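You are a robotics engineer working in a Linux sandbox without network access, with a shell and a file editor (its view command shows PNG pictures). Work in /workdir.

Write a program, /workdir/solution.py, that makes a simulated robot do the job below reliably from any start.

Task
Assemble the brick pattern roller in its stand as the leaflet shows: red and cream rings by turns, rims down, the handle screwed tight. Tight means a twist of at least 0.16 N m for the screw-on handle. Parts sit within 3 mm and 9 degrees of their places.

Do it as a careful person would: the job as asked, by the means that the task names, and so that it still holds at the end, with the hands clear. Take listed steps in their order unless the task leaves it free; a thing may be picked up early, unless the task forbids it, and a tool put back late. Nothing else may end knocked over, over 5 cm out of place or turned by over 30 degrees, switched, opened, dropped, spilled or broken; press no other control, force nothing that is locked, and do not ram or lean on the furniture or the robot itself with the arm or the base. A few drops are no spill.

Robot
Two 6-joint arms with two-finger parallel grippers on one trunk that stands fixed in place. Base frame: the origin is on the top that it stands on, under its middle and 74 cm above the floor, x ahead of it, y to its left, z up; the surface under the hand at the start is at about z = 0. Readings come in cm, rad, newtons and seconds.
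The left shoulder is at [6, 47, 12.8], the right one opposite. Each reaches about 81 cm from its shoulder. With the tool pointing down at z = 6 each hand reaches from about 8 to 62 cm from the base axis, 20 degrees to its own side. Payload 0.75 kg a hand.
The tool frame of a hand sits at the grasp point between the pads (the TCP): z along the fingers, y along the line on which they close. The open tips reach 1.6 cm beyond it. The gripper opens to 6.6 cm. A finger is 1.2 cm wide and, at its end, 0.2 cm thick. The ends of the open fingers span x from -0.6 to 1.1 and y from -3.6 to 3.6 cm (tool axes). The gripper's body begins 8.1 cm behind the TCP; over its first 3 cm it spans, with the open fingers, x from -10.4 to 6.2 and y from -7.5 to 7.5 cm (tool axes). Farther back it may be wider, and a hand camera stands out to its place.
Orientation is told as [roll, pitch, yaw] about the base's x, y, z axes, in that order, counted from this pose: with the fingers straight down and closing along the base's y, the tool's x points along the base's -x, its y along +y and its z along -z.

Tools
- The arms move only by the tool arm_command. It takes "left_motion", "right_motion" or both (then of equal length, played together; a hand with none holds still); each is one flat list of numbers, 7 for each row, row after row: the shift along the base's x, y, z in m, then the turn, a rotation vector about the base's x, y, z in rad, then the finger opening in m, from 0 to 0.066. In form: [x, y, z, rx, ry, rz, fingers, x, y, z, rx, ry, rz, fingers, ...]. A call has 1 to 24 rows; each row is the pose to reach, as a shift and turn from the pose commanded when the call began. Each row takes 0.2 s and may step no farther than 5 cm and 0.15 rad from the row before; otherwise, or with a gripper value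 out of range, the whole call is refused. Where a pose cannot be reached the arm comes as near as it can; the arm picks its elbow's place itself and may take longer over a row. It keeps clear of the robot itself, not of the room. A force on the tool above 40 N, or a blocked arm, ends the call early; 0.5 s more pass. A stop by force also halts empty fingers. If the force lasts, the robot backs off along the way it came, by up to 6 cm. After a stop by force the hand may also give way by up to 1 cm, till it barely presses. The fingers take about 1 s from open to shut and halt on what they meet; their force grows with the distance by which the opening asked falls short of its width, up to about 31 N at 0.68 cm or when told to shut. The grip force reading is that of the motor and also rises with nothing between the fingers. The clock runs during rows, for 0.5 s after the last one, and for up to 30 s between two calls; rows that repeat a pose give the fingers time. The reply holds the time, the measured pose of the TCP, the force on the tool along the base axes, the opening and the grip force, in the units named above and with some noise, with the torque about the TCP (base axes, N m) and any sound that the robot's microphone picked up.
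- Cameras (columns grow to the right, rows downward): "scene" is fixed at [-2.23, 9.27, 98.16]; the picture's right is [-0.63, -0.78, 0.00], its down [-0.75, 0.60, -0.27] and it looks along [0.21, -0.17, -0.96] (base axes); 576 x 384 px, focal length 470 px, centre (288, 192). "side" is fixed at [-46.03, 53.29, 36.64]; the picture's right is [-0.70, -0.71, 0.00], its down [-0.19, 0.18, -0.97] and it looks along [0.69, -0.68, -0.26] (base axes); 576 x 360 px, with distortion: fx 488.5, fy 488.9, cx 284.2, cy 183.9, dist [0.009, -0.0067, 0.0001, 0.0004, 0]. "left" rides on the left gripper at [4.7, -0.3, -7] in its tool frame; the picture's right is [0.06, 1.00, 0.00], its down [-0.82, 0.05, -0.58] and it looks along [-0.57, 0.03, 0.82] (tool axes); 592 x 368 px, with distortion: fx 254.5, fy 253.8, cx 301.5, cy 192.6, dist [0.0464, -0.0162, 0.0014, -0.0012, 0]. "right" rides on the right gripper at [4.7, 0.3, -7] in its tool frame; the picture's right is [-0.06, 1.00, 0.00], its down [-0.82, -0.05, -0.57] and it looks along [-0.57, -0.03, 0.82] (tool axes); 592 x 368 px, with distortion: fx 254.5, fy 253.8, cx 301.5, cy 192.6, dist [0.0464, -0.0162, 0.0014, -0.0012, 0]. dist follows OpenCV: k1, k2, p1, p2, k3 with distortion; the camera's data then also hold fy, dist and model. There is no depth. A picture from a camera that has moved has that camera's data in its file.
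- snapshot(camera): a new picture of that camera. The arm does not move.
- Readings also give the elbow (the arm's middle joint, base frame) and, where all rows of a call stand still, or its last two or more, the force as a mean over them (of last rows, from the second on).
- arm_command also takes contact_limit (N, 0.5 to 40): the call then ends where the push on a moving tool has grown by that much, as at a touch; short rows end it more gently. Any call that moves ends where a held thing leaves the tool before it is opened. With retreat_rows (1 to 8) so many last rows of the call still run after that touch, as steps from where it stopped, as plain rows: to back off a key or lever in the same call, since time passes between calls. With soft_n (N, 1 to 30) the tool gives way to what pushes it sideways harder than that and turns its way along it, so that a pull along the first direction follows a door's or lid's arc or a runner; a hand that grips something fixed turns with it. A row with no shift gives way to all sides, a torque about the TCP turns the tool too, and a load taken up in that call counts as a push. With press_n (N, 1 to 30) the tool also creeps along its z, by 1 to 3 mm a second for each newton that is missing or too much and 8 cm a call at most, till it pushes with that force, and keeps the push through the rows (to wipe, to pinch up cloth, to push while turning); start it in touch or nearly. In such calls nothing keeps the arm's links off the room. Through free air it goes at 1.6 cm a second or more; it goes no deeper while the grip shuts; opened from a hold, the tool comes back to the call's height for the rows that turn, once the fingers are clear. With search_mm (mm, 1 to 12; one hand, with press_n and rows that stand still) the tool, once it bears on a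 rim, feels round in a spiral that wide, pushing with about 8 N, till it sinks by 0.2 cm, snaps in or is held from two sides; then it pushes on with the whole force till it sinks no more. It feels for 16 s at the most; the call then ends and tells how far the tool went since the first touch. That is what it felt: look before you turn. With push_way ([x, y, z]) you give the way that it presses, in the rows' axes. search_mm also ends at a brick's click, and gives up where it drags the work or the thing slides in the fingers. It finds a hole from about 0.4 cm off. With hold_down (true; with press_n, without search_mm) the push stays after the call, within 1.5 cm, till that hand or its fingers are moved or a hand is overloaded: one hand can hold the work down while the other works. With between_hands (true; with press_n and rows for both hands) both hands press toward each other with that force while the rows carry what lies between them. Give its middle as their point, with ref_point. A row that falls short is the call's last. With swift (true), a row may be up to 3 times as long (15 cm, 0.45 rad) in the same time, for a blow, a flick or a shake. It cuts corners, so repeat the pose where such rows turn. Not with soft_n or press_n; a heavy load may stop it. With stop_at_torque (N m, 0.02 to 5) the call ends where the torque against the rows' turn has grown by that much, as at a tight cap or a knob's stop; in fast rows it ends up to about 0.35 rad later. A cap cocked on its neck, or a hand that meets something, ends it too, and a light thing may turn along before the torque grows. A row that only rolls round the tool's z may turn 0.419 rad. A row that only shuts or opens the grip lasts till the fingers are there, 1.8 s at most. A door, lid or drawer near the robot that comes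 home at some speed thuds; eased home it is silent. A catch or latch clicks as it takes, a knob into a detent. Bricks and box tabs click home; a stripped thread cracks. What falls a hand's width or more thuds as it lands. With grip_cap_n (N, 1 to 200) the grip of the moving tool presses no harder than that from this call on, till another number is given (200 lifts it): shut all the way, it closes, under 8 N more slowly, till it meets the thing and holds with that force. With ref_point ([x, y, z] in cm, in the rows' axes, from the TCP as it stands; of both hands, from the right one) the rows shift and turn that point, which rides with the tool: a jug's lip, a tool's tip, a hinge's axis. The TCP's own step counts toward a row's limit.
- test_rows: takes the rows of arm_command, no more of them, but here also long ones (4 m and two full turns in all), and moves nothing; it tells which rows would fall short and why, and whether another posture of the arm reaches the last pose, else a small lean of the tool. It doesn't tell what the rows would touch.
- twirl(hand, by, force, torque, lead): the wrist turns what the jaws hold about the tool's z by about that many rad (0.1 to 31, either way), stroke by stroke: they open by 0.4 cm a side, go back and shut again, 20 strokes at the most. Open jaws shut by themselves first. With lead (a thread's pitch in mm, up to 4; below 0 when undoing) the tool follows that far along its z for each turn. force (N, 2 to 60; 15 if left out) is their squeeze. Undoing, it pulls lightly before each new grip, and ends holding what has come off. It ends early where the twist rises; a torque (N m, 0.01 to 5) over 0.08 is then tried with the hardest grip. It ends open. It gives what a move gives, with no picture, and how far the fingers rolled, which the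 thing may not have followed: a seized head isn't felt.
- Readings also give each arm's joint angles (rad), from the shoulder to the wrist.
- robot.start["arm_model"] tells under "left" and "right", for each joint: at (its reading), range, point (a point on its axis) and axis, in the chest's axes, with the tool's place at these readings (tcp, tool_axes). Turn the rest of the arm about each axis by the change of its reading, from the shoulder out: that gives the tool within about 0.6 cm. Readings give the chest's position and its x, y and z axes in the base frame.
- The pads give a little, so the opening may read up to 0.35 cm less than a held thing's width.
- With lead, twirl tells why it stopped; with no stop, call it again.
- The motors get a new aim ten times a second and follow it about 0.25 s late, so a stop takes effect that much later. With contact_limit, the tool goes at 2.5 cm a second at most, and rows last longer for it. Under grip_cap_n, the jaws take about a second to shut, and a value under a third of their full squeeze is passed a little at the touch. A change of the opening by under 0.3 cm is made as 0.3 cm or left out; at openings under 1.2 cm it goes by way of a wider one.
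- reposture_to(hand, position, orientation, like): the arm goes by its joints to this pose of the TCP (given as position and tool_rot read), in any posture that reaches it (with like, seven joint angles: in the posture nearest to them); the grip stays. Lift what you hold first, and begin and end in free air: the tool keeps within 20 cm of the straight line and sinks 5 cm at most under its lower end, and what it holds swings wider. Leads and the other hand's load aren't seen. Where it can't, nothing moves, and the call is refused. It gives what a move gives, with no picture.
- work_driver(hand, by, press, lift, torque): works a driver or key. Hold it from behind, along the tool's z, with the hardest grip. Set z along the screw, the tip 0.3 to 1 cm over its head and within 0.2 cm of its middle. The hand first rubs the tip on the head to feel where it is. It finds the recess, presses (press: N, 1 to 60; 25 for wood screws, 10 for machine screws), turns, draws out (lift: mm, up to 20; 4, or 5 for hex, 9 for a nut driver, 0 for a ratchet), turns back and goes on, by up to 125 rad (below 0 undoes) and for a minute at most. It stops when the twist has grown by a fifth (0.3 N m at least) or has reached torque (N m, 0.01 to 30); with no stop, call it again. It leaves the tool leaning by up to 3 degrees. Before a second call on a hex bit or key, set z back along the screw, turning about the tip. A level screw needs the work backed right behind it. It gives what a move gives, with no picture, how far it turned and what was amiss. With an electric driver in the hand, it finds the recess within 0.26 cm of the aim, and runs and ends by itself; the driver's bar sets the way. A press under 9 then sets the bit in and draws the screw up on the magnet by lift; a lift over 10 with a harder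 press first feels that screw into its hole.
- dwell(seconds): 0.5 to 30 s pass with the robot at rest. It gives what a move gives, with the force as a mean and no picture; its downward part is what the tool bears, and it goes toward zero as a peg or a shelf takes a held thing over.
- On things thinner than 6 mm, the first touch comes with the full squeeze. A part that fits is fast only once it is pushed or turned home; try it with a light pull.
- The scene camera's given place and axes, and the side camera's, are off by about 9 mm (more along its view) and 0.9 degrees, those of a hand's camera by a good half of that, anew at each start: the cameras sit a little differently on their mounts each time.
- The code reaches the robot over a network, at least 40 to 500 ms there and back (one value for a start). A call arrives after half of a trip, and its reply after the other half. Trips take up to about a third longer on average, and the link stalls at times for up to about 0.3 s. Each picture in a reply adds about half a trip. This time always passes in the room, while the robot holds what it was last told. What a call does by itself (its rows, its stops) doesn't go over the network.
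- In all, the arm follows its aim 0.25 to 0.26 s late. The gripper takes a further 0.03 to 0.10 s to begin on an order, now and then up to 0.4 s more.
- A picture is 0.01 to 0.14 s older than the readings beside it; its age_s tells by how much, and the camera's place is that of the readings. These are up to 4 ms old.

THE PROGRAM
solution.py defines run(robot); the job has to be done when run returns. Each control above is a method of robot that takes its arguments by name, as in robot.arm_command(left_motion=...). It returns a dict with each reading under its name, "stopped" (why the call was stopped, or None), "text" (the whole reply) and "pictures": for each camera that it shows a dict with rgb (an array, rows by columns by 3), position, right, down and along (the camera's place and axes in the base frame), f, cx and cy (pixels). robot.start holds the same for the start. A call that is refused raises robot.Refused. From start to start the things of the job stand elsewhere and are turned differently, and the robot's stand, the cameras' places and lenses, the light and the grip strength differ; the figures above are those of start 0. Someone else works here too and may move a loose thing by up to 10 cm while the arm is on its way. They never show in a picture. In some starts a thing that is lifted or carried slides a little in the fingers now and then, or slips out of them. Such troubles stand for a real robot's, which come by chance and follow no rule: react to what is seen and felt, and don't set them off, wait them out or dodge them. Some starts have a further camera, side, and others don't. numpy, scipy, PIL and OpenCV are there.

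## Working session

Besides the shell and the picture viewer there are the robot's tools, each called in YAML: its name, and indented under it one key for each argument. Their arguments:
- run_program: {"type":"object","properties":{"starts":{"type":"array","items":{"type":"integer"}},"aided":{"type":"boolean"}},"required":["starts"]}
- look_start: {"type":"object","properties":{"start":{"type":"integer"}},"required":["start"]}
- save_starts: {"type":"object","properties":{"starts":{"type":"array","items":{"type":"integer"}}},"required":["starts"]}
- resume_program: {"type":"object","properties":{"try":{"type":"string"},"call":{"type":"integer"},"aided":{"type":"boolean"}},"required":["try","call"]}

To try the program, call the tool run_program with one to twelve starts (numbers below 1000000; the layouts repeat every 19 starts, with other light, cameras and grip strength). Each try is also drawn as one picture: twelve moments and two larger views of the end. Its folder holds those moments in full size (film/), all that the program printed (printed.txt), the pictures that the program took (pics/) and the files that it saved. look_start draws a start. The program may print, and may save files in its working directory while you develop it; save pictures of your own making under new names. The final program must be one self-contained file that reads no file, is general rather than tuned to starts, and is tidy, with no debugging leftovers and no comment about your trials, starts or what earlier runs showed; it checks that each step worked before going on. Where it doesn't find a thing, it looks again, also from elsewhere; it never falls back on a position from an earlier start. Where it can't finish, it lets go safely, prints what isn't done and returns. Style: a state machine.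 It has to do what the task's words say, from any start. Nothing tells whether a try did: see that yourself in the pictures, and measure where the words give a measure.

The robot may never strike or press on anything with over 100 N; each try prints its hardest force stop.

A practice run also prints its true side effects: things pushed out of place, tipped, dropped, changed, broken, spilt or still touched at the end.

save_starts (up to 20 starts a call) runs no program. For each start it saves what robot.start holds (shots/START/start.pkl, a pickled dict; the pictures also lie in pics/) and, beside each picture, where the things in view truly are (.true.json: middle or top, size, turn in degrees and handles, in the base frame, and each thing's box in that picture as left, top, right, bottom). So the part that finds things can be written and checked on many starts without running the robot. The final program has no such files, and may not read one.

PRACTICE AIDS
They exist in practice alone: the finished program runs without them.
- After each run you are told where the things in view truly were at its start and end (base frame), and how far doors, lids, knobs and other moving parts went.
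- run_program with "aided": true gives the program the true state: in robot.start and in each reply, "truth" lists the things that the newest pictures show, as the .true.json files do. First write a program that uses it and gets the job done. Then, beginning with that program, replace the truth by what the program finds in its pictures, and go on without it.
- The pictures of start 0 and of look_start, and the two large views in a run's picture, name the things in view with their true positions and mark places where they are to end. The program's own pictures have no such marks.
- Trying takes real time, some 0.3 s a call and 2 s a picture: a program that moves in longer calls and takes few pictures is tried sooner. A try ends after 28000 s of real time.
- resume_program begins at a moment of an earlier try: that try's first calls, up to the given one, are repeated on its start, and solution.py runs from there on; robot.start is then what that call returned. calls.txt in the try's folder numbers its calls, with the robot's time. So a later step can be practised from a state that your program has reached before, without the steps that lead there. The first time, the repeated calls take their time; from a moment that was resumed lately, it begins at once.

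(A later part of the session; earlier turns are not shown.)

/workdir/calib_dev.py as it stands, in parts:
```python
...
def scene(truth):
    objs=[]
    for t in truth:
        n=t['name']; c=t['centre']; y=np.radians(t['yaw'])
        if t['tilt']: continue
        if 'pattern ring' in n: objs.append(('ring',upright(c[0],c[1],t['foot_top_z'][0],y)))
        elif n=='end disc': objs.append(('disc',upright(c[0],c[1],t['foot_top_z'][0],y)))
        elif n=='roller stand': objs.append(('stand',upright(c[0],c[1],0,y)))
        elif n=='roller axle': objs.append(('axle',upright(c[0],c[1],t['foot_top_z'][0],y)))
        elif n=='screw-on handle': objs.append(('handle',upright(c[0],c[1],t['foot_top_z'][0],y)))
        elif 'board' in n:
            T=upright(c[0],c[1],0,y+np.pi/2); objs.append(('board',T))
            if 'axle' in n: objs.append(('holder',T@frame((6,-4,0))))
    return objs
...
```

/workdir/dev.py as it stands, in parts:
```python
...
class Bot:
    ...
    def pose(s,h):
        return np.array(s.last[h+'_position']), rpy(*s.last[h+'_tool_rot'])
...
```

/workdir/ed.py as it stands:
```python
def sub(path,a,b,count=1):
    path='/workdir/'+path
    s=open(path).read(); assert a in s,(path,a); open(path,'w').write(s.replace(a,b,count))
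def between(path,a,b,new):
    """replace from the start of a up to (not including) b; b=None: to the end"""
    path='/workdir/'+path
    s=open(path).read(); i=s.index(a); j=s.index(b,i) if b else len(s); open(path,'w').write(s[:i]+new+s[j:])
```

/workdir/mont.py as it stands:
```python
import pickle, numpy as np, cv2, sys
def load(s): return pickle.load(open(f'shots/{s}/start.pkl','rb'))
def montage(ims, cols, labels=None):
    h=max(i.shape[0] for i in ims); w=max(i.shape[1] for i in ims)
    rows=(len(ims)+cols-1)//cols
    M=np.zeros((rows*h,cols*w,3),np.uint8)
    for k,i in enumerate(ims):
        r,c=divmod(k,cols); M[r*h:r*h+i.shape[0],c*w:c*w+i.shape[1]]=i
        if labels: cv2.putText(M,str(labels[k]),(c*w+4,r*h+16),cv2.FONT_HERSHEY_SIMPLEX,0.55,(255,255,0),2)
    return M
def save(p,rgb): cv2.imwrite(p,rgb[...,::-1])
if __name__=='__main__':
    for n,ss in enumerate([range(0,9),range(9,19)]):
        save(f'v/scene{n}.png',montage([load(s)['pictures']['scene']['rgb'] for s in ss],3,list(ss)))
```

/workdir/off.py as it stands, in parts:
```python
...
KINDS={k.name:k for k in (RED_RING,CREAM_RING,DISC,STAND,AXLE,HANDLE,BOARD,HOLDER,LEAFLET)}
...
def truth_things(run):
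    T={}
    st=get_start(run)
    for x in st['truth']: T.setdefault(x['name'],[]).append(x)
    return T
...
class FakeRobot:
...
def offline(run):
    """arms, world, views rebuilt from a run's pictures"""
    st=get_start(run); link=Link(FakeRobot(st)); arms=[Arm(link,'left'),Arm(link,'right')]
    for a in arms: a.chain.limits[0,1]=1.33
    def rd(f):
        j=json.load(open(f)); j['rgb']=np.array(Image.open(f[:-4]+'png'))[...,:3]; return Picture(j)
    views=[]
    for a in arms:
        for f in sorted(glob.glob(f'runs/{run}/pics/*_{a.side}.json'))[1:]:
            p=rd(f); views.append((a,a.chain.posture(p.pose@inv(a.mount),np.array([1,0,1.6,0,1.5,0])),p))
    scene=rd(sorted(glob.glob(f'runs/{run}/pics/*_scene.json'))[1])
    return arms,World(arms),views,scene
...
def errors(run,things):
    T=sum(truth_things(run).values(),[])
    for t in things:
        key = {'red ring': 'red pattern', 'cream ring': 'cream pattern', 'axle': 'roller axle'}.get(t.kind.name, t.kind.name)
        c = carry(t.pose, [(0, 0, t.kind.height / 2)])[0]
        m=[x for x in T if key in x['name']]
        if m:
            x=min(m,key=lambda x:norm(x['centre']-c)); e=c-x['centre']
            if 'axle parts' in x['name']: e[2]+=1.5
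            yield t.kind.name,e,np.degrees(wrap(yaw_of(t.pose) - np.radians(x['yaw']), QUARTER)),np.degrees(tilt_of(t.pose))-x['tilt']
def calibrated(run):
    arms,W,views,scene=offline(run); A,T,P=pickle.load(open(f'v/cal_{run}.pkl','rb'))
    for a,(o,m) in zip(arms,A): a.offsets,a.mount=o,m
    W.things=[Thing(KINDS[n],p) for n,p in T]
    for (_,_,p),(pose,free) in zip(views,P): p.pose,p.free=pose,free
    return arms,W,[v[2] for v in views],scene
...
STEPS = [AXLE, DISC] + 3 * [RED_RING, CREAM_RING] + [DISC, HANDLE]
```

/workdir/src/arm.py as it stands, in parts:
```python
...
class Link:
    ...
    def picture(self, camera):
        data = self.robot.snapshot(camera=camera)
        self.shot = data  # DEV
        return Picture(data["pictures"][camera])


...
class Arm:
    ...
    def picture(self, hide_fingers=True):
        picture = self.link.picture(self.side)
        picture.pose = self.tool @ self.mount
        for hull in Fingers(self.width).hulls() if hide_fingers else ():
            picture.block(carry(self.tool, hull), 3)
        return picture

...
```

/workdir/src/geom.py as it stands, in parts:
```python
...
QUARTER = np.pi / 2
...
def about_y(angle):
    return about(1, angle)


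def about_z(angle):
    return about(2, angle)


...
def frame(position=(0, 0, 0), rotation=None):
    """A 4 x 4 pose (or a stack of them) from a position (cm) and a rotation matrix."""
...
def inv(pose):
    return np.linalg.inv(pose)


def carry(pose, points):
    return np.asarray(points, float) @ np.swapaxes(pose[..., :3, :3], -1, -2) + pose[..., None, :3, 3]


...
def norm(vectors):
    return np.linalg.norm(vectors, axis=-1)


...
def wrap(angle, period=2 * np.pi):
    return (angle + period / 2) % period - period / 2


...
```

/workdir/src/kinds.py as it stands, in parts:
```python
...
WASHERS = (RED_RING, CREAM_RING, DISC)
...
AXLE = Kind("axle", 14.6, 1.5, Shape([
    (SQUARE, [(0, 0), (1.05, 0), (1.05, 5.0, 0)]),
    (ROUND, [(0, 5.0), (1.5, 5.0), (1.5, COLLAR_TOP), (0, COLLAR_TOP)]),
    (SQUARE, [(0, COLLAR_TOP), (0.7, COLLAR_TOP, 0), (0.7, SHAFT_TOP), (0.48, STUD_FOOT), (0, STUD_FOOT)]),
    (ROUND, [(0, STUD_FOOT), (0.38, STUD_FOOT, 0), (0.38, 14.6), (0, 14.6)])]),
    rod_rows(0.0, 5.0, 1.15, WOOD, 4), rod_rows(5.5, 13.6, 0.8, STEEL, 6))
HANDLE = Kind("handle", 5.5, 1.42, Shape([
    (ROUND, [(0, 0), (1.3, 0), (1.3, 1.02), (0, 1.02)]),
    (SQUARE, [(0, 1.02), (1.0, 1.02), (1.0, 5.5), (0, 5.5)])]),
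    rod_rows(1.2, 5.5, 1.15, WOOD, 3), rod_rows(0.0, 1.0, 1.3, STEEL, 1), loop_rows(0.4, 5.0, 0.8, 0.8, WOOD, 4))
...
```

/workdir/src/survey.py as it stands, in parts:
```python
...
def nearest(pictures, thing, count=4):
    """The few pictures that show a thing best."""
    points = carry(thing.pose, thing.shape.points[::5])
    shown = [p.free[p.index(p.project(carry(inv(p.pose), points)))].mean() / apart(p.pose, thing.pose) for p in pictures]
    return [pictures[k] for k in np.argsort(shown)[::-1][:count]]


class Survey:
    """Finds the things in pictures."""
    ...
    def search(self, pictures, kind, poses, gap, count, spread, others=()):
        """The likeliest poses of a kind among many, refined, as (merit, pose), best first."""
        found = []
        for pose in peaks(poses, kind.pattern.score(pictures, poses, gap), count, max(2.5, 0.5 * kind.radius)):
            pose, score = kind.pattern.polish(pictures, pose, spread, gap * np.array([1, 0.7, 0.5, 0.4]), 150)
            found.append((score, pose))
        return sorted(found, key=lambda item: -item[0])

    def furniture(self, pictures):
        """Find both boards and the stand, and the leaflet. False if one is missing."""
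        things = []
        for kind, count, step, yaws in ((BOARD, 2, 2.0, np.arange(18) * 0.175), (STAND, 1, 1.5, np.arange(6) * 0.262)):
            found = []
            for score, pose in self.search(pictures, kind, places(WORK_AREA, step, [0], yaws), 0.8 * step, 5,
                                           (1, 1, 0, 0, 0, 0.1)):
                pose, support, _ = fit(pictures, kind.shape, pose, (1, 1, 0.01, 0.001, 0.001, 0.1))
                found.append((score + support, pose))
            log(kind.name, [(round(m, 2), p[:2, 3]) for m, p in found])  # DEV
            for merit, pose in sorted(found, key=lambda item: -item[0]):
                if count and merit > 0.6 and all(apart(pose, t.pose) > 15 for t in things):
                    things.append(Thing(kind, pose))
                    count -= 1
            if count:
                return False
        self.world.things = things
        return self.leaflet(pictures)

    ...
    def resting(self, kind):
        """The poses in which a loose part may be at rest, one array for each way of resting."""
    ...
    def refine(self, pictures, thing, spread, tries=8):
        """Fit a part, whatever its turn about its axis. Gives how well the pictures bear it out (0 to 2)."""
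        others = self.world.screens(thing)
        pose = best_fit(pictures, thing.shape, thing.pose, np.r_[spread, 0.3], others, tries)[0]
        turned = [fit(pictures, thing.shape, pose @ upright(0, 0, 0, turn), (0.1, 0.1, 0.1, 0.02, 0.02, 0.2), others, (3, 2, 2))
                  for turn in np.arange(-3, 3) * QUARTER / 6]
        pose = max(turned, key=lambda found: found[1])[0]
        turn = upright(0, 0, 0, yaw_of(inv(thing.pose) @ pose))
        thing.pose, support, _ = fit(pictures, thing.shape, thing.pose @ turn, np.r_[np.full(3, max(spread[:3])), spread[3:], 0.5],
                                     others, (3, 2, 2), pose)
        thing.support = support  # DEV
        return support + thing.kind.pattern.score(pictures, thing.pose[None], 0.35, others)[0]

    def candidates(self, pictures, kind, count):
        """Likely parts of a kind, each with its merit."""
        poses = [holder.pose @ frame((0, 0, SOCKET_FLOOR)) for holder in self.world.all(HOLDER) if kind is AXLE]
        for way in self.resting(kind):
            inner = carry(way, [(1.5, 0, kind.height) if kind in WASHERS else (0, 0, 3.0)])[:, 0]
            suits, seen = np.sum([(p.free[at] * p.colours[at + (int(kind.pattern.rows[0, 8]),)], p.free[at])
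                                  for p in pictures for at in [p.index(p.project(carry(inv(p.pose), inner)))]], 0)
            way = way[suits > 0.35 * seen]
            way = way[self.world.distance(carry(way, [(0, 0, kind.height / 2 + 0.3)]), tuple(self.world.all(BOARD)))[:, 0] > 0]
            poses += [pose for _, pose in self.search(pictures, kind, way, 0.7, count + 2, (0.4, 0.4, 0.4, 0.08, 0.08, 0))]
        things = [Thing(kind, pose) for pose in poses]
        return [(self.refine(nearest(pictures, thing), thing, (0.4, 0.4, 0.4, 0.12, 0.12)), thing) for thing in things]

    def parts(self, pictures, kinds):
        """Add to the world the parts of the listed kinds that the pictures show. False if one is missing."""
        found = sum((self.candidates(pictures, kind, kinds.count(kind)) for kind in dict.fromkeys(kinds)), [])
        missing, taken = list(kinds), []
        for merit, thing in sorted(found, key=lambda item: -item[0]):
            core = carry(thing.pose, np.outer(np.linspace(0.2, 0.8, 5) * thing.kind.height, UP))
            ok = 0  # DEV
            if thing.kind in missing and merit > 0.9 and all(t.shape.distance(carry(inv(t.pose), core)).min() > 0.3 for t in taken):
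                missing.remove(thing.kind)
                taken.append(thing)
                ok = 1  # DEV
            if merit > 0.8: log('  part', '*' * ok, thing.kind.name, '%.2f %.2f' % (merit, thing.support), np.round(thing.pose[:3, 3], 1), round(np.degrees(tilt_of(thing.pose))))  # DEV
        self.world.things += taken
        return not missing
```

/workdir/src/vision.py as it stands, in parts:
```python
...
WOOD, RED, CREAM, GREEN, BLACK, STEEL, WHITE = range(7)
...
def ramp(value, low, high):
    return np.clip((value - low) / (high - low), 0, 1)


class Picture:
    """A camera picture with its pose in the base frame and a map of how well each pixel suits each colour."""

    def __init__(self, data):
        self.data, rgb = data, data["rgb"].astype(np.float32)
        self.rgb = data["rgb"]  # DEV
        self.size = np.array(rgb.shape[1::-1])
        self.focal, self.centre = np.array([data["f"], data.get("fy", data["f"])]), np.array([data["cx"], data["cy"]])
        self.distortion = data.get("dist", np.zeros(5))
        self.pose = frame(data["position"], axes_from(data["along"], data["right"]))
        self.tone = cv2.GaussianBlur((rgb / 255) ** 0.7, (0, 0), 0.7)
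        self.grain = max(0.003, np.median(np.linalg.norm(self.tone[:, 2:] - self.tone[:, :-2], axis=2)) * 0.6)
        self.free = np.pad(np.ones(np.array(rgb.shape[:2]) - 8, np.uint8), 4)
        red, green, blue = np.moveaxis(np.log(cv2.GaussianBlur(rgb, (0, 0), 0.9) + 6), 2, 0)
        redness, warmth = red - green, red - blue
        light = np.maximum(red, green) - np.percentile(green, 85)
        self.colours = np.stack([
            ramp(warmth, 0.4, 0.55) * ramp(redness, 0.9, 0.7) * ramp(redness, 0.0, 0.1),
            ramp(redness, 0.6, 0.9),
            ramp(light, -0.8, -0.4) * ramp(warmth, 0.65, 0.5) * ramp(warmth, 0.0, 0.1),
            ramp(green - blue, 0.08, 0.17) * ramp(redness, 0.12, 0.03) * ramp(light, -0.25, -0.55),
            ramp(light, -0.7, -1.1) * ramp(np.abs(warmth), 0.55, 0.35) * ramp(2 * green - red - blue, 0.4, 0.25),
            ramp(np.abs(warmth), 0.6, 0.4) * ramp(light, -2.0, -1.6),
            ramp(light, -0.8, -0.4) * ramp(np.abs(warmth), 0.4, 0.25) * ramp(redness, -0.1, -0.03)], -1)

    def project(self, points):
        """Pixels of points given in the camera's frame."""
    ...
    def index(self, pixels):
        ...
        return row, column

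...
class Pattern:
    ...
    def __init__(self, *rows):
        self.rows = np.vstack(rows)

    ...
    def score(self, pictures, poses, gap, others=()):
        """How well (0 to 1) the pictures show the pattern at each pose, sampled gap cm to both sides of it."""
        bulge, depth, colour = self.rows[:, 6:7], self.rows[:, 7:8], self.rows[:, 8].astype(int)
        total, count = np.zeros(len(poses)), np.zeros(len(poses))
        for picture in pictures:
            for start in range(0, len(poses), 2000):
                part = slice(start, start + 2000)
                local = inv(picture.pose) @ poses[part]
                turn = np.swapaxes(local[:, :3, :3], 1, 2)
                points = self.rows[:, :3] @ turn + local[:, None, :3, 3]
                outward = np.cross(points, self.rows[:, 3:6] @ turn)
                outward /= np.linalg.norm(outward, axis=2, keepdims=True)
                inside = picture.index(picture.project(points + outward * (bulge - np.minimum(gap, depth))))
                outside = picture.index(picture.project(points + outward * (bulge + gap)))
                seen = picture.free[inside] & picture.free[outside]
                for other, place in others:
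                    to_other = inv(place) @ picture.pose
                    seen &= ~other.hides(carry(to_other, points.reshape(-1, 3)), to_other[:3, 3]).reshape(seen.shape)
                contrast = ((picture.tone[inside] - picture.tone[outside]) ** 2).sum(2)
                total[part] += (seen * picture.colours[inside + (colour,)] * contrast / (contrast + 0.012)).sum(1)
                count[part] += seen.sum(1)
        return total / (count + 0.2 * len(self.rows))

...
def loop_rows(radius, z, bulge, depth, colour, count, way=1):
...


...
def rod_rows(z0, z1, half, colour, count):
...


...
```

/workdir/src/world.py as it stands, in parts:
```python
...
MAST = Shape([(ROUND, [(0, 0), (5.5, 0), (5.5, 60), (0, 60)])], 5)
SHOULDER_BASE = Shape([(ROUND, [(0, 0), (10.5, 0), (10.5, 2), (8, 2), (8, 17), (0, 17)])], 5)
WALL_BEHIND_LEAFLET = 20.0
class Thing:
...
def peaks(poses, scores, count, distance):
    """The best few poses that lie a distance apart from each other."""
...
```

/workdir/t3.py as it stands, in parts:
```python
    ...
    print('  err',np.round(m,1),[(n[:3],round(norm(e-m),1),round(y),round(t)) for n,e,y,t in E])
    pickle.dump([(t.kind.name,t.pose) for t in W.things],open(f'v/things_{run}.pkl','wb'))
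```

View /workdir/v/a.png

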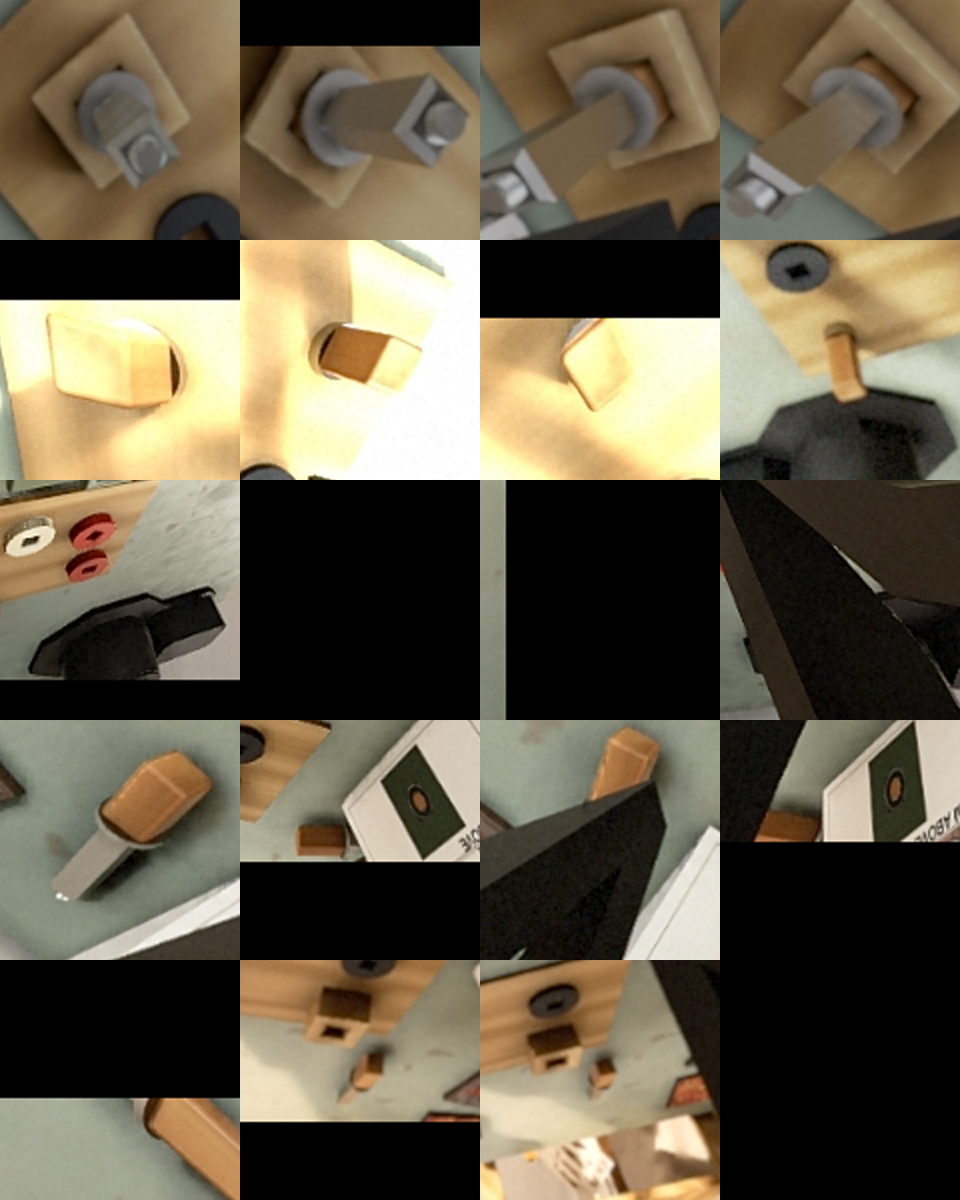

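```bash
cd /workdir && python - <<'EOF'
from ed import *
sub('src/vision.py','def __init__(self, data):','def __init__(self, data, near=28.0):')
sub('src/vision.py','''suits each colour."""
''','''suits each colour.

    In a search, things count in full up to near cm from the camera, and less beyond.
    """
''')
sub('src/vision.py','self.data, rgb = data, data["rgb"].astype(np.float32)','self.data, self.near, rgb = data, near, data["rgb"].astype(np.float32)')
sub('src/vision.py','''                total[part] += (seen * picture.colours[inside + (colour,)] * contrast / (contrast + 0.012)).sum(1)
                count[part] += seen.sum(1)
''','''                weight = (picture.near / np.maximum(picture.near, norm(local[:, :3, 3]))) ** 2
                total[part] += weight * (seen * picture.colours[inside + (colour,)] * contrast / (contrast + 0.012)).sum(1)
                count[part] += weight * seen.sum(1)
''')
sub('src/vision.py','ramp(np.abs(warmth), 0.6, 0.4) * ramp(light, -2.0, -1.6),','ramp(redness, 0.6, 0.4) * ramp(light, -2.0, -1.6),')
sub('src/arm.py','return Picture(data["pictures"][camera])','return Picture(data["pictures"][camera], 120.0 if camera == "scene" else 28.0)')
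sub('src/survey.py','return support + thing.kind.pattern.score(pictures, thing.pose[None], 0.35, others)[0]','return 1.3 * support + 0.7 * thing.kind.pattern.score(pictures, thing.pose[None], 0.35, others)[0]')
sub('src/survey.py','key=lambda item: -item[0]):\n            core','key=lambda item: -item[0] - 0.2 * (item[1].kind is AXLE)):\n            core')
sub('src/world.py','(0, 0), (10.5, 0), (10.5, 2), (8, 2)','(0, 0), (11.5, 0), (11.5, 2), (8, 2)')
sub('off.py',"scene=rd(sorted(glob.glob(f'runs/{run}/pics/*_scene.json'))[1])","scene=rd(sorted(glob.glob(f'runs/{run}/pics/*_scene.json'))[1]); scene.near=120")
EOF
export OMP_NUM_THREADS=1 OPENBLAS_NUM_THREADS=1; (python t3.py 014_start206 014_start198 014_start201 014_start191 > v/o1.txt &  python t3.py 014_start194 014_start197 014_start203 013_start120 013_start3 > v/o2.txt; wait); cat v/o1.txt v/o2.txt | tr -d "'" | sed -E 's/\((cre|red), 1\.[2-9][^)]*\),//g; s/\((cre|red|end), 0\.[0-4], -?[0-5], -?[0-5]\),//g' | cut -c1-300
```

```text
014_start206 False 25.9s
  acc [     (end, 1.31 0.60), (end, 1.30 0.65),  (han, 1.19 0.59)]
  rej [(han, 1.09 0.50, ([ 32.6, -31. ,   1.8]), 86), (axl, 0.85 0.31, ([29.8, 12.8,  0.6]), 92), (red, 0.96 0.47, ([10.9, 26.2, -0.2]), 4), (end, 0.95 0.56, ([15.3, 39.8,  0. ]), 25), (red, 0.91 0.45, ([19.6, 30.7, -0.2]), 2), (han, 0.89 0.38, ([ 11. , -26.8,   0.1]), 18)]
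  err [ 0.7  0.  -0. ] [     (end, 0.6, -2, 10), (end, 0.5, 0, 4),  (han, 0.8, -2, 2)]
014_start198 True 24.8s
  acc [  (end, 1.55 0.73),  (end, 1.52 0.73),    (han, 1.32 0.67), (axl, 0.93 0.33)]
  rej [(axl, 0.92 0.31, ([27.2,  8.4,  1.1]), 96), (axl, 0.92 0.32, ([17.6,  8.3,  1.4]), 95), (axl, 0.85 0.30, ([18.4,  8.1,  0.2]), 58), (han, 0.91 0.35, ([ 21.6, -31.3,   1.7]), 90), (han, 0.86 0.42, ([ 30. , -25.9,   0.2]), 5)]
  err [0.  0.2 0. ] [        (han, 0.4, 1, 2), (axl, 46.4, -9, 0)]
014_start201 True 23.3s
  acc [(axl, 1.37 0.67), (end, 1.52 0.71), (end, 1.45 0.67),       (han, 0.98 0.40)]
  rej [(han, 0.86 0.33, ([ 31.4, -23.8,   0.6]), 98), (han, 0.83 0.37, ([ 37.2, -31.4,   0.2]), 10), (han, 0.82 0.30, ([ 15.1, -26.2,   1.8]), 102)]
  err [ 0.1  0.2 -0. ] [(axl, 0.4, 28, 0),   (cre, 0.3, -7, 3),     (red, 0.2, -9, 1), (han, 13.9, 2, 3)]
014_start191 False 23.4s
  acc [   (end, 1.29 0.57),   (han, 1.21 0.57), (end, 1.18 0.52), (red, 1.15 0.50)]
  rej [(axl, 1.00 0.45, ([ 37.5, -23.1,   0.5]), 50), (han, 1.09 0.49, ([ 12. , -27.9,   0.5]), 3), (axl, 0.86 0.33, ([ 38.4, -22.8,   0.2]), 6), (han, 1.00 0.42, ([ 38.2, -22.7,  -0.1]), 10)]
  err [ 0.3  0.1 -0.1] [    (red, 0.5, -1, 14),  (han, 28.6, 17, 86),  (red, 0.3, -1, 1)]
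014_start194 False 22.6s
  acc [ (axl, 1.30 0.65), (end, 1.48 0.70),    (end, 1.43 0.67),  (cre, 1.32 0.60)]
  rej [(axl, 0.85 0.34, ([ 40.1, -22.2,  -0.1]), 15), (han, 0.87 0.38, ([ 28.7, -31. ,   2.1]), 106), (han, 0.81 0.33, ([ 33.9, -30.9,   2.8]), 88)]
  err [-0.   0.4 -0. ] [ (axl, 0.2, 1, -2),     (end, 0.1, -7, -1),  (cre, 0.2, 7, -2)]
014_start197 True 24.4s
  acc [  (end, 1.47 0.68),   (end, 1.43 0.66),   (han, 1.25 0.64), (axl, 0.92 0.33)]
  rej [(axl, 0.89 0.33, ([34.8, 13.6,  2. ]), 98), (han, 1.01 0.63, ([ 31.7, -25.2,   2.1]), 100), (red, 0.96 0.44, ([11.9, 27.9, -0. ]), 3), (han, 0.93 0.39, ([ 30.5, -21.7,  -0.2]), 11), (han, 0.89 0.41, ([ 36.3, -22.6,   0.9]), 6)]
  err [-0.5 -0.  -0. ] [        (han, 0.4, 0, 2), (axl, 41.0, 3, 92)]
014_start203 False 24.3s
  acc [     (end, 1.46 0.68),  (end, 1.42 0.68), (han, 1.34 0.67)]
  rej [(end, 0.99 0.60, ([ 7. , 35. ,  0.1]), 20), (han, 0.92 0.40, ([ 27.1, -26.6,  -0.3]), 11), (han, 0.83 0.31, ([  7.9, -16.7,   1.7]), 95), (cre, 0.81 0.40, ([ 13.8, -37. ,   0.3]), 27)]
  err [-0.1 -0.1 -0.2] [        (han, 0.1, 1, 2)]
013_start120 True 24.2s
  acc [ (axl, 1.24 0.57),    (end, 1.31 0.60),   (end, 1.26 0.56), (han, 1.25 0.64)]
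  rej [(red, 0.94 0.45, ([ 6. , 23.2, -0.3]), 18)]
  err [ 0.2  0.1 -0.2] [ (axl, 0.6, 1, -1),    (end, 0.2, -1, 7),   (end, 0.2, 7, 0), (han, 0.3, 1, 1)]
013_start3 True 21.7s
  acc [(end, 1.49 0.76),   (end, 1.41 0.67),     (axl, 1.06 0.61), (han, 1.25 0.68)]
  rej [(axl, 0.96 0.33, ([18.2, 13.4,  1. ]), 95), (axl, 0.87 0.30, ([ 3.2, 13.3,  1.4]), 88), (cre, 0.85 0.42, ([27.8, 32.8, -0.1]), 6), (han, 0.80 0.33, ([  3. , -25.4,   2.5]), 103)]
  err [-0.3  0.2 -0. ] [ (cre, 0.2, -9, -3),       (axl, 0.1, 1, 0), (han, 0.2, 1, 1)]
```

```bash
cd /workdir && python - <<'EOF'
from ed import *
sub('src/vision.py','total, count = np.zeros(len(poses)), np.zeros(len(poses))','total, count = np.full((2, len(poses), len(self.rows)), [[[0.02]], [[0.2]]])')
sub('src/vision.py','''                weight = (picture.near / np.maximum(picture.near, norm(local[:, :3, 3]))) ** 2
                total[part] += weight * (seen * picture.colours[inside + (colour,)] * contrast / (contrast + 0.012)).sum(1)
                count[part] += weight * seen.sum(1)
        return total / (count + 0.2 * len(self.rows))
''','''                weight = seen * (picture.near / np.maximum(picture.near, norm(local[:, None, :3, 3]))) ** 2
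                total[part] += weight * picture.colours[inside + (colour,)] * contrast / (contrast + 0.012)
                count[part] += weight
        return np.sqrt(total / count).mean(1) ** 2
''')
sub('src/vision.py','ramp(redness, 0.6, 0.4) * ramp(light, -2.0, -1.6),','ramp(np.abs(warmth), 1.0, 0.4) * ramp(light, -2.0, -1.6),')
sub('src/kinds.py','rod_rows(0.0, 5.0, 1.15, WOOD, 4), rod_rows(5.5, 13.6, 0.8, STEEL, 6))','rod_rows(0.0, 5.0, 1.15, WOOD, 5), loop_rows(0.4, 0.6, 0.8, 0.8, WOOD, 4), rod_rows(5.5, 13.6, 0.8, STEEL, 4))')
EOF
export OMP_NUM_THREADS=1 OPENBLAS_NUM_THREADS=1; (python t3.py 014_start206 014_start198 014_start201 014_start191 > v/o1.txt &  python t3.py 014_start194 014_start197 014_start203 013_start120 013_start3 > v/o2.txt; wait); cat v/o1.txt v/o2.txt | tr -d "'" | sed -E 's/\((cre|red), 1\.[2-9][^)]*\),//g; s/\((cre|red|end), 0\.[0-4], -?[0-5], -?[0-5]\),//g' | cut -c1-300
```

```text
014_start206 False 25.2s
  acc [     (end, 1.31 0.60), (end, 1.30 0.65),  (han, 1.16 0.64)]
  rej [(han, 1.10 0.58, ([ 11.5, -22.8,   0.7]), 2), (end, 0.97 0.54, ([15.2, 39.6,  0.2]), 24), (han, 0.91 0.45, ([ 32.5, -30.8,   2. ]), 108), (han, 0.90 0.42, ([ 33. , -33.2,  -1. ]), 13), (han, 0.82 0.37, ([ 11.2, -25.5,   0.2]), 5)]
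  err [ 0.8 -0.1 -0. ] [     (end, 0.7, -1, 10), (end, 0.6, 0, 4),  (han, 23.3, 1, 85)]
014_start198 True 22.9s
  acc [  (axl, 1.36 0.71), (end, 1.55 0.73),   (end, 1.51 0.73),   (han, 1.24 0.67)]
  rej [(end, 1.19 0.70, ([ 4.5, 36.3,  0.3]), 20), (end, 1.14 0.68, ([ 8.1, 36.4,  0.4]), 18), (axl, 0.92 0.41, ([ 42.7, -34.3,   1. ]), 60), (axl, 0.84 0.34, ([ 17.4, -28.5,   1.8]), 100), (han, 0.92 0.46, ([ 47.9, -31.8,   1.8]), 94), (han, 0.89 0.44, ([ 43.4, -34. ,   0.4]), 12), (cre, 0.87 0.42,
  err [0.1 0.1 0. ] [  (axl, 0.2, -1, 0),       (han, 0.4, -4, 2)]
014_start201 False 21.2s
  acc [(end, 1.53 0.71), (end, 1.45 0.67),      (axl, 1.10 0.55), (red, 1.29 0.62)]
  rej [(han, 1.17 0.61, ([ 41.9, -32. ,   1.7]), 89), (han, 0.93 0.43, ([ 42.2, -30.7,   2.3]), 98), (end, 0.90 0.59, ([ 7.9, 35.1,  0.5]), 12)]
  err [ 0.1  0.2 -0. ] [  (cre, 0.3, -7, 3),     (axl, 1.5, 27, 11), (red, 0.2, -13, 1)]
014_start191 True 23.4s
  acc [(axl, 1.31 0.67),    (end, 1.29 0.57),   (end, 1.18 0.52), (red, 1.15 0.50), (han, 1.05 0.53)]
  rej [(axl, 0.94 0.43, ([ 38. , -22.8,   0.3]), 32), (han, 1.13 0.58, ([ 42.4, -21.7,   1.7]), 86), (axl, 0.81 0.32, ([ 39.2, -22.4,  -0.3]), 4), (han, 0.88 0.42, ([ 38.2, -22.7,  -0.2]), 7)]
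  err [ 0.2 -0.  -0.1] [(axl, 0.3, 2, -1),     (red, 0.5, -1, 14),    (han, 0.3, 0, 0)]
014_start194 True 22.1s
  acc [ (axl, 1.30 0.67), (end, 1.48 0.70),     (end, 1.43 0.67),  (han, 1.21 0.63)]
  rej [(han, 1.17 0.56, ([ 43.7, -21.7,   3.9]), 113)]
  err [ 0.   0.4 -0. ] [ (axl, 0.2, 1, -1),      (end, 0.1, -8, -1),  (han, 0.2, -2, 3)]
014_start197 False 21.9s
  acc [  (end, 1.46 0.68),   (end, 1.42 0.65),   (han, 1.16 0.65)]
  rej [(red, 1.03 0.45, ([12. , 27.4,  0.3]), 4), (han, 0.83 0.35, ([ 32.1, -21.1,   1.7]), 99)]
  err [-0.5 -0.  -0. ] [        (han, 0.4, 0, 2)]
014_start203 False 22.0s
  acc [      (end, 1.46 0.68), (end, 1.42 0.68), (han, 1.26 0.67)]
  rej [(han, 0.98 0.48, ([ 10.9, -30.6,  -0.5]), 4), (end, 0.96 0.58, ([ 7. , 34.8,  0.1]), 20), (han, 0.96 0.46, ([ 37.5, -31.7,   1.1]), 12), (han, 0.93 0.44, ([ 11. , -32.7,   4. ]), 78), (end, 0.89 0.54, ([ 8.8, 35.9, -0.3]), 21), (han, 0.80 0.34, ([  8.6, -31.8,   2.7]), 106)]
  err [-0.1 -0.1 -0.2] [        (han, 0.1, 1, 2)]
013_start120 True 23.7s
  acc [   (axl, 1.18 0.57),  (end, 1.32 0.61),   (end, 1.25 0.55), (han, 1.17 0.64)]
  rej [(red, 0.94 0.45, ([ 6. , 23.1, -0.3]), 17), (han, 0.94 0.43, ([ 38.8, -16.4,   2. ]), 107), (han, 0.87 0.35, ([ 39.1, -18.2,   1.2]), 79)]
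  err [ 0.2  0.1 -0.2] [   (axl, 0.6, 0, -1),  (end, 0.3, 1, 8),   (end, 0.2, 8, 0), (han, 0.4, 1, 1)]
013_start3 True 24.6s
  acc [(end, 1.49 0.76),   (end, 1.41 0.67),     (han, 1.19 0.68), (axl, 0.91 0.61)]
  rej []
  err [-0.3  0.2 -0. ] [ (cre, 0.2, -10, -3),       (han, 0.2, 1, 1), (axl, 0.1, 1, 0)]
```

```bash
cd /workdir && cat >> off.py <<'EOF'
def true_pose(x,kind):
    tilt,yaw=np.radians(x['tilt']),np.radians(x['yaw'])
    if kind is AXLE and x['tilt']>80: R=about_z(yaw+QUARTER)@about_y(tilt)
    elif kind is AXLE and x['tilt']>20: R=about_z(wrap(yaw,QUARTER))@about_y(tilt)
    else: R=about_z(yaw)
    return frame(np.array(x['centre'])-R[:,2]*kind.height/2,R)
EOF
cat > t4.py <<'EOF'
from off import *
for run in sys.argv[1:]:
    arms,W,pics,scene=calibrated(run); S=Survey(W)
    W.things=[Thing(KINDS[n],p) for n,p in pickle.load(open(f'v/things_{run}.pkl','rb')) if KINDS[n] not in STEPS]
    T=truth_things(run)
    for kind,nm in ((AXLE,'roller axle'),(HANDLE,'screw-on handle')):
        if nm not in T: continue
        P=true_pose(T[nm][0],kind); t=Thing(kind,P); m=S.refine(nearest(pics,t),t,(.4,.4,.4,.12,.12)); P=t.pose
        ways=S.resting(kind); ends=lambda p:carry(p,[(0,0,0),(0,0,kind.height)])
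        D=[norm(ends(w)-ends(P)).sum(1) for w in ways]; k=np.argmin([d.min() for d in D]); way=ways[k]; i=D[k].argmin()
        inner = carry(way, [(0, 0, 3.0)])[:, 0]
        suits, seen = np.sum([(p.free[at] * p.colours[at + (0,)], p.free[at]) for p in pics for at in [p.index(p.project(carry(inv(p.pose), inner)))]], 0)
        ok=suits>.35*seen; sc=np.zeros(len(way)); sc[ok]=kind.pattern.score(pics,way[ok],.7)
        top=peaks(way,sc,5,2.5)
        print(run[-3:],kind.name,'merit %.2f sup %.2f'%(m,t.support),'way',k,'d %.1f'%D[k].min(),'suits %.1f/%d'%(suits[i],seen[i]),'n',ok.sum(),'score true',np.round([kind.pattern.score(pics,P[None],g)[0] for g in (.7,.4)],2),'grid %.2f'%sc[i],'top',[(round(kind.pattern.score(pics,p[None],.7)[0],2),round(norm(ends(p)-ends(P)).sum(),1)) for p in top])
EOF
export OMP_NUM_THREADS=1 OPENBLAS_NUM_THREADS=1; (python t4.py 014_start206 014_start198 014_start201 014_start191 > v/o1.txt &  python t4.py 014_start194 014_start197 014_start203 013_start120 013_start3 > v/o2.txt; wait); cat v/o1.txt v/o2.txt
```

```text
206 axle merit 0.58 sup 0.41 way 1 d 0.7 suits 1.3/2 n 62435 score true [0.07 0.06] grid 0.08 top [(0.59, 51.7), (0.58, 17.6), (0.58, 41.6), (0.57, 106.7), (0.57, 47.2)]
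206 handle merit 1.10 sup 0.58 way 0 d 0.4 suits 6.8/7 n 1963 score true [0.56 0.51] grid 0.55 top [(0.61, 1.5), (0.52, 44.7), (0.51, 6.4), (0.5, 31.1), (0.49, 3.8)]
198 axle merit 1.35 sup 0.71 way 1 d 1.6 suits 4.0/4 n 50924 score true [0.64 0.62] grid 0.60 top [(0.66, 2.4), (0.64, 51.3), (0.63, 104.0), (0.63, 92.0), (0.63, 29.5)]
198 handle merit 1.24 sup 0.67 way 0 d 0.8 suits 5.0/5 n 1620 score true [0.55 0.55] grid 0.60 top [(0.61, 51.5), (0.6, 0.8), (0.5, 29.1), (0.5, 28.1), (0.5, 16.5)]
201 axle merit 1.30 sup 0.67 way 1 d 1.3 suits 5.0/5 n 45736 score true [0.68 0.64] grid 0.69 top [(0.72, 4.1), (0.65, 28.8), (0.64, 31.0), (0.63, 24.8), (0.62, 69.3)]
201 handle merit 1.00 sup 0.60 way 0 d 1.0 suits 5.9/7 n 1355 score true [0.44 0.39] grid 0.43 top [(0.64, 49.9), (0.58, 27.0), (0.55, 28.3), (0.51, 32.5), (0.51, 34.5)]
191 axle merit 1.29 sup 0.66 way 1 d 1.5 suits 6.0/6 n 47967 score true [0.59 0.57] grid 0.62 top [(0.62, 1.5), (0.59, 72.8), (0.58, 96.4), (0.57, 67.4), (0.57, 25.6)]
191 handle merit 1.05 sup 0.53 way 0 d 0.9 suits 6.8/7 n 1428 score true [0.55 0.55] grid 0.59 top [(0.65, 51.7), (0.61, 1.2), (0.57, 27.1), (0.53, 32.6), (0.53, 28.9)]
194 axle merit 1.28 sup 0.65 way 2 d 1.1 suits 11.0/11 n 38192 score true [0.63 0.63] grid 0.66 top [(0.73, 4.2), (0.66, 26.0), (0.62, 23.0), (0.59, 19.3), (0.57, 74.8)]
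194 handle merit 1.21 sup 0.65 way 0 d 0.9 suits 6.0/6 n 1367 score true [0.48 0.52] grid 0.47 top [(0.62, 1.3), (0.61, 53.4), (0.6, 29.0), (0.57, 48.4), (0.56, 5.4)]
197 axle merit 1.11 sup 0.64 way 0 d 0.8 suits 3.0/4 n 1522 score true [0.4  0.42] grid 0.40 top [(0.58, 4.7), (0.55, 41.3), (0.53, 10.7), (0.48, 50.4), (0.48, 19.0)]
197 handle merit 1.16 sup 0.64 way 0 d 0.8 suits 7.0/7 n 1522 score true [0.58 0.51] grid 0.59 top [(0.62, 30.9), (0.59, 0.8), (0.52, 26.0), (0.48, 38.7), (0.47, 27.0)]
203 axle merit 1.31 sup 0.72 way 1 d 1.0 suits 3.0/3 n 50868 score true [0.58 0.51] grid 0.58 top [(0.67, 61.5), (0.66, 63.2), (0.62, 80.5), (0.61, 46.8), (0.61, 62.2)]
203 handle merit 1.24 sup 0.66 way 0 d 0.9 suits 7.0/7 n 1538 score true [0.6  0.58] grid 0.57 top [(0.63, 3.7), (0.62, 52.3), (0.62, 1.6), (0.59, 31.3), (0.5, 24.6)]
120 axle merit 1.15 sup 0.55 way 2 d 1.2 suits 9.0/9 n 42760 score true [0.7  0.65] grid 0.66 top [(0.76, 3.6), (0.64, 21.1), (0.61, 18.0), (0.6, 24.1), (0.59, 4.8)]
120 handle merit 1.18 sup 0.65 way 0 d 1.1 suits 7.0/7 n 1515 score true [0.58 0.55] grid 0.57 top [(0.63, 31.1), (0.59, 1.5), (0.59, 52.4), (0.53, 26.7), (0.53, 29.4)]
rt3 axle merit 0.90 sup 0.60 way 0 d 0.7 suits 3.0/7 n 1347 score true [0.28 0.29] grid 0.29 top [(0.58, 26.9), (0.48, 12.1), (0.48, 81.2), (0.48, 8.0), (0.47, 93.9)]
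rt3 handle merit 1.19 sup 0.68 way 0 d 0.7 suits 6.0/6 n 1347 score true [0.57 0.53] grid 0.57 top [(0.58, 1.0), (0.48, 80.5), (0.47, 23.8), (0.46, 33.3), (0.46, 33.0)]
```

```bash
cd /workdir && python - <<'EOF'
from ed import *
sub('src/vision.py','''                contrast = ((picture.tone[inside] - picture.tone[outside]) ** 2).sum(2)
''','''                contrast = np.where(colour == WOOD, np.maximum(picture.redness[inside] - picture.redness[outside], 0) ** 2,
                                    ((picture.tone[inside] - picture.tone[outside]) ** 2).sum(2))
''')
sub('src/vision.py','''        light = np.maximum''','''        self.redness = redness
        light = np.maximum''')
sub('src/vision.py','total, count = np.full((2, len(poses), len(self.rows)), [[[0.02]], [[0.2]]])','total, count = np.full(len(poses), 0.05), np.full(len(poses), 0.2)')
sub('src/vision.py','''                weight = seen * (picture.near / np.maximum(picture.near, norm(local[:, None, :3, 3]))) ** 2
                total[part] += weight * picture.colours[inside + (colour,)] * contrast / (contrast + 0.012)
                count[part] += weight
        return np.sqrt(total / count).mean(1) ** 2
''','''                weight = (picture.near / np.maximum(picture.near, norm(local[:, :3, 3]))) ** 2
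                total[part] += weight * (seen * np.sqrt(picture.colours[inside + (colour,)] * contrast / (contrast + 0.012))).mean(1)
                count[part] += weight * seen.mean(1)
        return (total / count) ** 2
''')
EOF
export OMP_NUM_THREADS=1 OPENBLAS_NUM_THREADS=1; (python t4.py 014_start206 014_start198 014_start201 014_start191 > v/o1.txt &  python t4.py 014_start194 014_start197 014_start203 013_start120 013_start3 > v/o2.txt; wait); cat v/o1.txt v/o2.txt | sed 's/way.*score//'
```

```text
206 axle merit 0.55 sup 0.41  true [0.02 0.02] grid 0.02 top [(0.57, 29.1), (0.47, 19.1), (0.34, 14.4), (0.34, 39.8), (0.34, 74.1)]
206 handle merit 0.87 sup 0.58  true [0.2 0.2] grid 0.23 top [(0.45, 44.7), (0.23, 0.4), (0.22, 6.4), (0.22, 73.2), (0.21, 71.3)]
198 axle merit 1.28 sup 0.71  true [0.56 0.52] grid 0.52 top [(0.55, 2.4), (0.52, 29.1), (0.44, 88.5), (0.38, 102.4), (0.37, 54.5)]
198 handle merit 1.07 sup 0.67  true [0.38 0.31] grid 0.32 top [(0.49, 53.1), (0.4, 1.0), (0.21, 70.9), (0.21, 18.0), (0.2, 79.0)]
201 axle merit 1.23 sup 0.67  true [0.57 0.53] grid 0.57 top [(0.63, 4.1), (0.56, 28.8), (0.39, 67.6), (0.38, 64.4), (0.35, 24.2)]
201 handle merit 0.84 sup 0.60  true [0.19 0.13] grid 0.19 top [(0.47, 49.9), (0.37, 27.0), (0.27, 30.6), (0.27, 1.6), (0.23, 26.8)]
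191 axle merit 1.20 sup 0.66  true [0.44 0.41] grid 0.45 top [(0.45, 1.5), (0.41, 28.7), (0.36, 17.6), (0.33, 44.6), (0.33, 67.4)]
191 handle merit 0.85 sup 0.53  true [0.28 0.27] grid 0.27 top [(0.5, 52.0), (0.42, 1.2), (0.38, 57.1), (0.29, 113.7), (0.24, 74.0)]
194 axle merit 1.23 sup 0.65  true [0.64 0.6 ] grid 0.62 top [(0.69, 3.7), (0.42, 26.0), (0.36, 4.0), (0.31, 17.5), (0.29, 54.0)]
194 handle merit 1.13 sup 0.65  true [0.39 0.37] grid 0.47 top [(0.47, 0.9), (0.44, 53.4), (0.27, 48.4), (0.22, 27.4), (0.19, 81.4)]
197 axle merit 0.98 sup 0.64  true [0.22 0.23] grid 0.20 top [(0.37, 41.3), (0.37, 2.8), (0.31, 13.5), (0.28, 10.0), (0.27, 46.4)]
197 handle merit 1.02 sup 0.64  true [0.35 0.28] grid 0.37 top [(0.37, 0.8), (0.32, 74.0), (0.25, 29.2), (0.22, 38.7), (0.18, 17.7)]
203 axle merit 1.23 sup 0.72  true [0.52 0.42] grid 0.47 top [(0.54, 3.0), (0.46, 29.0), (0.43, 18.7), (0.38, 20.4), (0.36, 61.4)]
203 handle merit 1.05 sup 0.66  true [0.32 0.3 ] grid 0.26 top [(0.58, 50.7), (0.48, 1.6), (0.32, 55.3), (0.25, 27.8), (0.23, 71.2)]
120 axle merit 1.01 sup 0.55  true [0.6  0.48] grid 0.55 top [(0.67, 3.6), (0.37, 4.8), (0.3, 21.1), (0.28, 53.7), (0.26, 16.1)]
120 handle merit 1.00 sup 0.65  true [0.31 0.26] grid 0.30 top [(0.43, 1.5), (0.36, 52.4), (0.27, 109.7), (0.27, 27.7), (0.21, 71.2)]
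rt3 axle merit 0.93 sup 0.60  true [0.13 0.12] grid 0.12 top [(0.49, 26.9), (0.25, 85.9), (0.25, 93.9), (0.24, 14.3), (0.22, 7.7)]
rt3 handle merit 1.08 sup 0.68  true [0.36 0.34] grid 0.37 top [(0.45, 1.0), (0.31, 74.9), (0.26, 33.0), (0.21, 30.4), (0.15, 13.4)]
```

```bash
cd /workdir && python - <<'EOF'
from ed import *
sub('src/survey.py','return 1.3 * support + 0.7 * thing','return 1.5 * support + 0.5 * thing')
sub('src/survey.py','''        return [(self.refine(nearest(pictures, thing), thing, (0.4, 0.4, 0.4, 0.12, 0.12)), thing) for thing in things]''',
'''        spread, tries = ((0.3, 0.3, 0.3, 0.12, 0.12), 6) if kind in WASHERS else ((0.5, 0.5, 1.0, 0.12, 0.12), 14)
        return [(self.refine(nearest(pictures, thing), thing, spread, tries), thing) for thing in things]''')
sub('src/survey.py','merit > 0.9 and','merit > 0.85 and')
sub('src/survey.py','''self.search(pictures, kind, way, 0.7, count + 2, (0.4, 0.4, 0.4, 0.08, 0.08, 0))]''','''self.search(pictures, kind, way, 0.7, count + 3, (0.4, 0.4, 0.4, 0.08, 0.08, 0))]''')
EOF
export OMP_NUM_THREADS=1 OPENBLAS_NUM_THREADS=1; (python t3.py 014_start206 014_start198 014_start201 014_start191 > v/o1.txt &  python t3.py 014_start194 014_start197 014_start203 013_start120 013_start3 > v/o2.txt; wait); cat v/o1.txt v/o2.txt | tr -d "'" | sed -E 's/\((cre|red), 1\.[2-9][^)]*\),//g; s/\((cre|red|end), 0\.[0-4], -?[0-5], -?[0-5]\),//g' | cut -c1-300
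```

```text
014_start206 True 23.0s
  acc [(axl, 1.18 0.65),     (end, 1.28 0.65),  (end, 1.27 0.60),  (han, 0.96 0.58)]
  rej [(axl, 1.02 0.59, ([ 48.1, -30.6,   1.6]), 94), (han, 1.22 0.65, ([ 32.4, -37.5,   1.6]), 85), (han, 1.20 0.64, ([ 32.4, -37.5,   1.6]), 85), (han, 1.17 0.63, ([ 32.2, -37.4,   2. ]), 90), (end, 0.95 0.54, ([15.7, 41.4, -0.4]), 24), (end, 0.94 0.54, ([15.5, 39.5,  0.3]), 23), (red, 0.84 0.45, 
  err [ 0.7 -0.  -0. ] [(axl, 0.9, -2, 0),     (end, 0.5, 0, 4),  (end, 0.6, -1, 11),  (han, 0.8, -2, 2)]
014_start198 True 23.2s
  acc [  (axl, 1.33 0.72), (end, 1.52 0.73),  (end, 1.48 0.73),    (han, 1.17 0.67)]
  rej [(han, 1.26 0.68, ([ 47.9, -33.3,   1.9]), 88), (han, 1.25 0.68, ([ 47.9, -33.3,   1.9]), 88), (end, 1.20 0.71, ([ 4.4, 36.1,  0.4]), 19), (end, 1.18 0.70, ([ 7.2, 35.9,  0.5]), 19), (end, 1.09 0.65, ([10.3, 35.5,  0.7]), 18), (axl, 0.84 0.39, ([ 43.1, -34.2,   1.2]), 30), (axl, 0.82 0.40, ([ 
  err [0.  0.1 0. ] [  (axl, 0.2, -1, 0),       (han, 0.4, -4, 2)]
014_start201 True 20.5s
  acc [(end, 1.48 0.71), (axl, 1.27 0.67), (end, 1.40 0.67),       (han, 0.91 0.58)]
  rej [(han, 1.16 0.61, ([ 41.8, -32. ,   1.7]), 89), (han, 1.15 0.61, ([ 41.8, -32. ,   1.7]), 89), (end, 1.05 0.66, ([ 8.3, 35.6, -0.1]), 22)]
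  err [ 0.1  0.1 -0. ] [ (axl, 0.4, 28, 0),  (cre, 0.3, -11, 3),     (red, 0.2, -7, -1), (han, 0.4, 2, 1)]
014_start191 True 21.4s
  acc [(axl, 1.22 0.65),    (end, 1.23 0.57),  (cre, 1.16 0.47), (end, 1.13 0.52), (red, 1.09 0.50), (han, 0.90 0.53)]
  rej [(axl, 0.92 0.44, ([ 37.9, -23. ,   0.3]), 43), (han, 1.10 0.57, ([ 42.4, -21.6,   1.7]), 86), (han, 1.07 0.56, ([ 42.4, -21.5,   1.8]), 86), (red, 0.86 0.40, ([11.2, 13.8, -0.1]), 25), (han, 0.81 0.42, ([ 38.2, -22.7,  -0.2]), 7)]
  err [ 0.2 -0.  -0.1] [(axl, 0.0, 3, 2),         (han, 0.3, 0, 0)]
014_start194 True 20.5s
  acc [ (axl, 1.25 0.65), (end, 1.45 0.70),    (end, 1.38 0.67),   (han, 1.18 0.65)]
  rej [(han, 1.12 0.56, ([ 43.7, -21.7,   3.9]), 116)]
  err [0.  0.4 0. ] [ (axl, 0.2, 1, -2),     (end, 0.1, -7, -1),  (cre, 0.2, 6, -2), (han, 0.2, -1, 1)]
014_start197 True 22.8s
  acc [ (end, 1.42 0.68),  (end, 1.39 0.66),    (axl, 1.06 0.64),  (han, 1.09 0.64)]
  rej [(han, 0.83 0.47, ([ 30.6, -21.6,  -1. ]), 9)]
  err [-0.5 -0.  -0. ] [       (axl, 0.4, 1, 0),  (han, 0.4, 0, 2)]
014_start203 True 22.2s
  acc [ (axl, 1.27 0.71),     (end, 1.42 0.68),  (end, 1.39 0.68), (han, 1.13 0.67)]
  rej [(han, 1.16 0.61, ([ 42.5, -30.9,   1.7]), 88), (axl, 0.93 0.45, ([ 37.6, -31.9,   1.1]), 22), (han, 1.09 0.56, ([ 42.3, -30.3,   2. ]), 90), (axl, 0.82 0.36, ([ 37.9, -31.8,   1.1]), 10), (end, 0.97 0.57, ([ 6.4, 34.6,  0.2]), 20), (end, 0.97 0.58, ([ 8.3, 35.6, -0.2]), 22), (han, 0.86 0.44, 
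  err [-0.1 -0.1 -0.2] [ (axl, 0.3, -1, 0),        (han, 0.1, 0, 2)]
013_start120 True 23.0s
  acc [     (end, 1.26 0.61), (axl, 1.04 0.55),  (end, 1.18 0.55), (han, 1.07 0.64)]
  rej [(han, 1.03 0.53, ([ 38.8, -17.8,   3.5]), 119), (han, 0.95 0.52, ([ 33.1, -18.1,   0.3]), 60), (red, 0.85 0.45, ([ 6.1, 23.1, -0.3]), 16), (han, 0.83 0.47, ([ 39. , -16.6,   1.7]), 106)]
  err [ 0.2  0.1 -0.2] [     (end, 0.3, 0, 8), (axl, 0.2, 0, -1),  (end, 0.1, 7, 0), (han, 0.4, 1, 1)]
013_start3 True 21.6s
  acc [(end, 1.47 0.76),  (end, 1.38 0.67),      (axl, 1.01 0.61), (han, 1.15 0.68)]
  rej []
  err [-0.3  0.2 -0. ] [ (cre, 0.2, -9, -3),       (axl, 0.1, 1, 0), (han, 0.2, 1, 1)]
```

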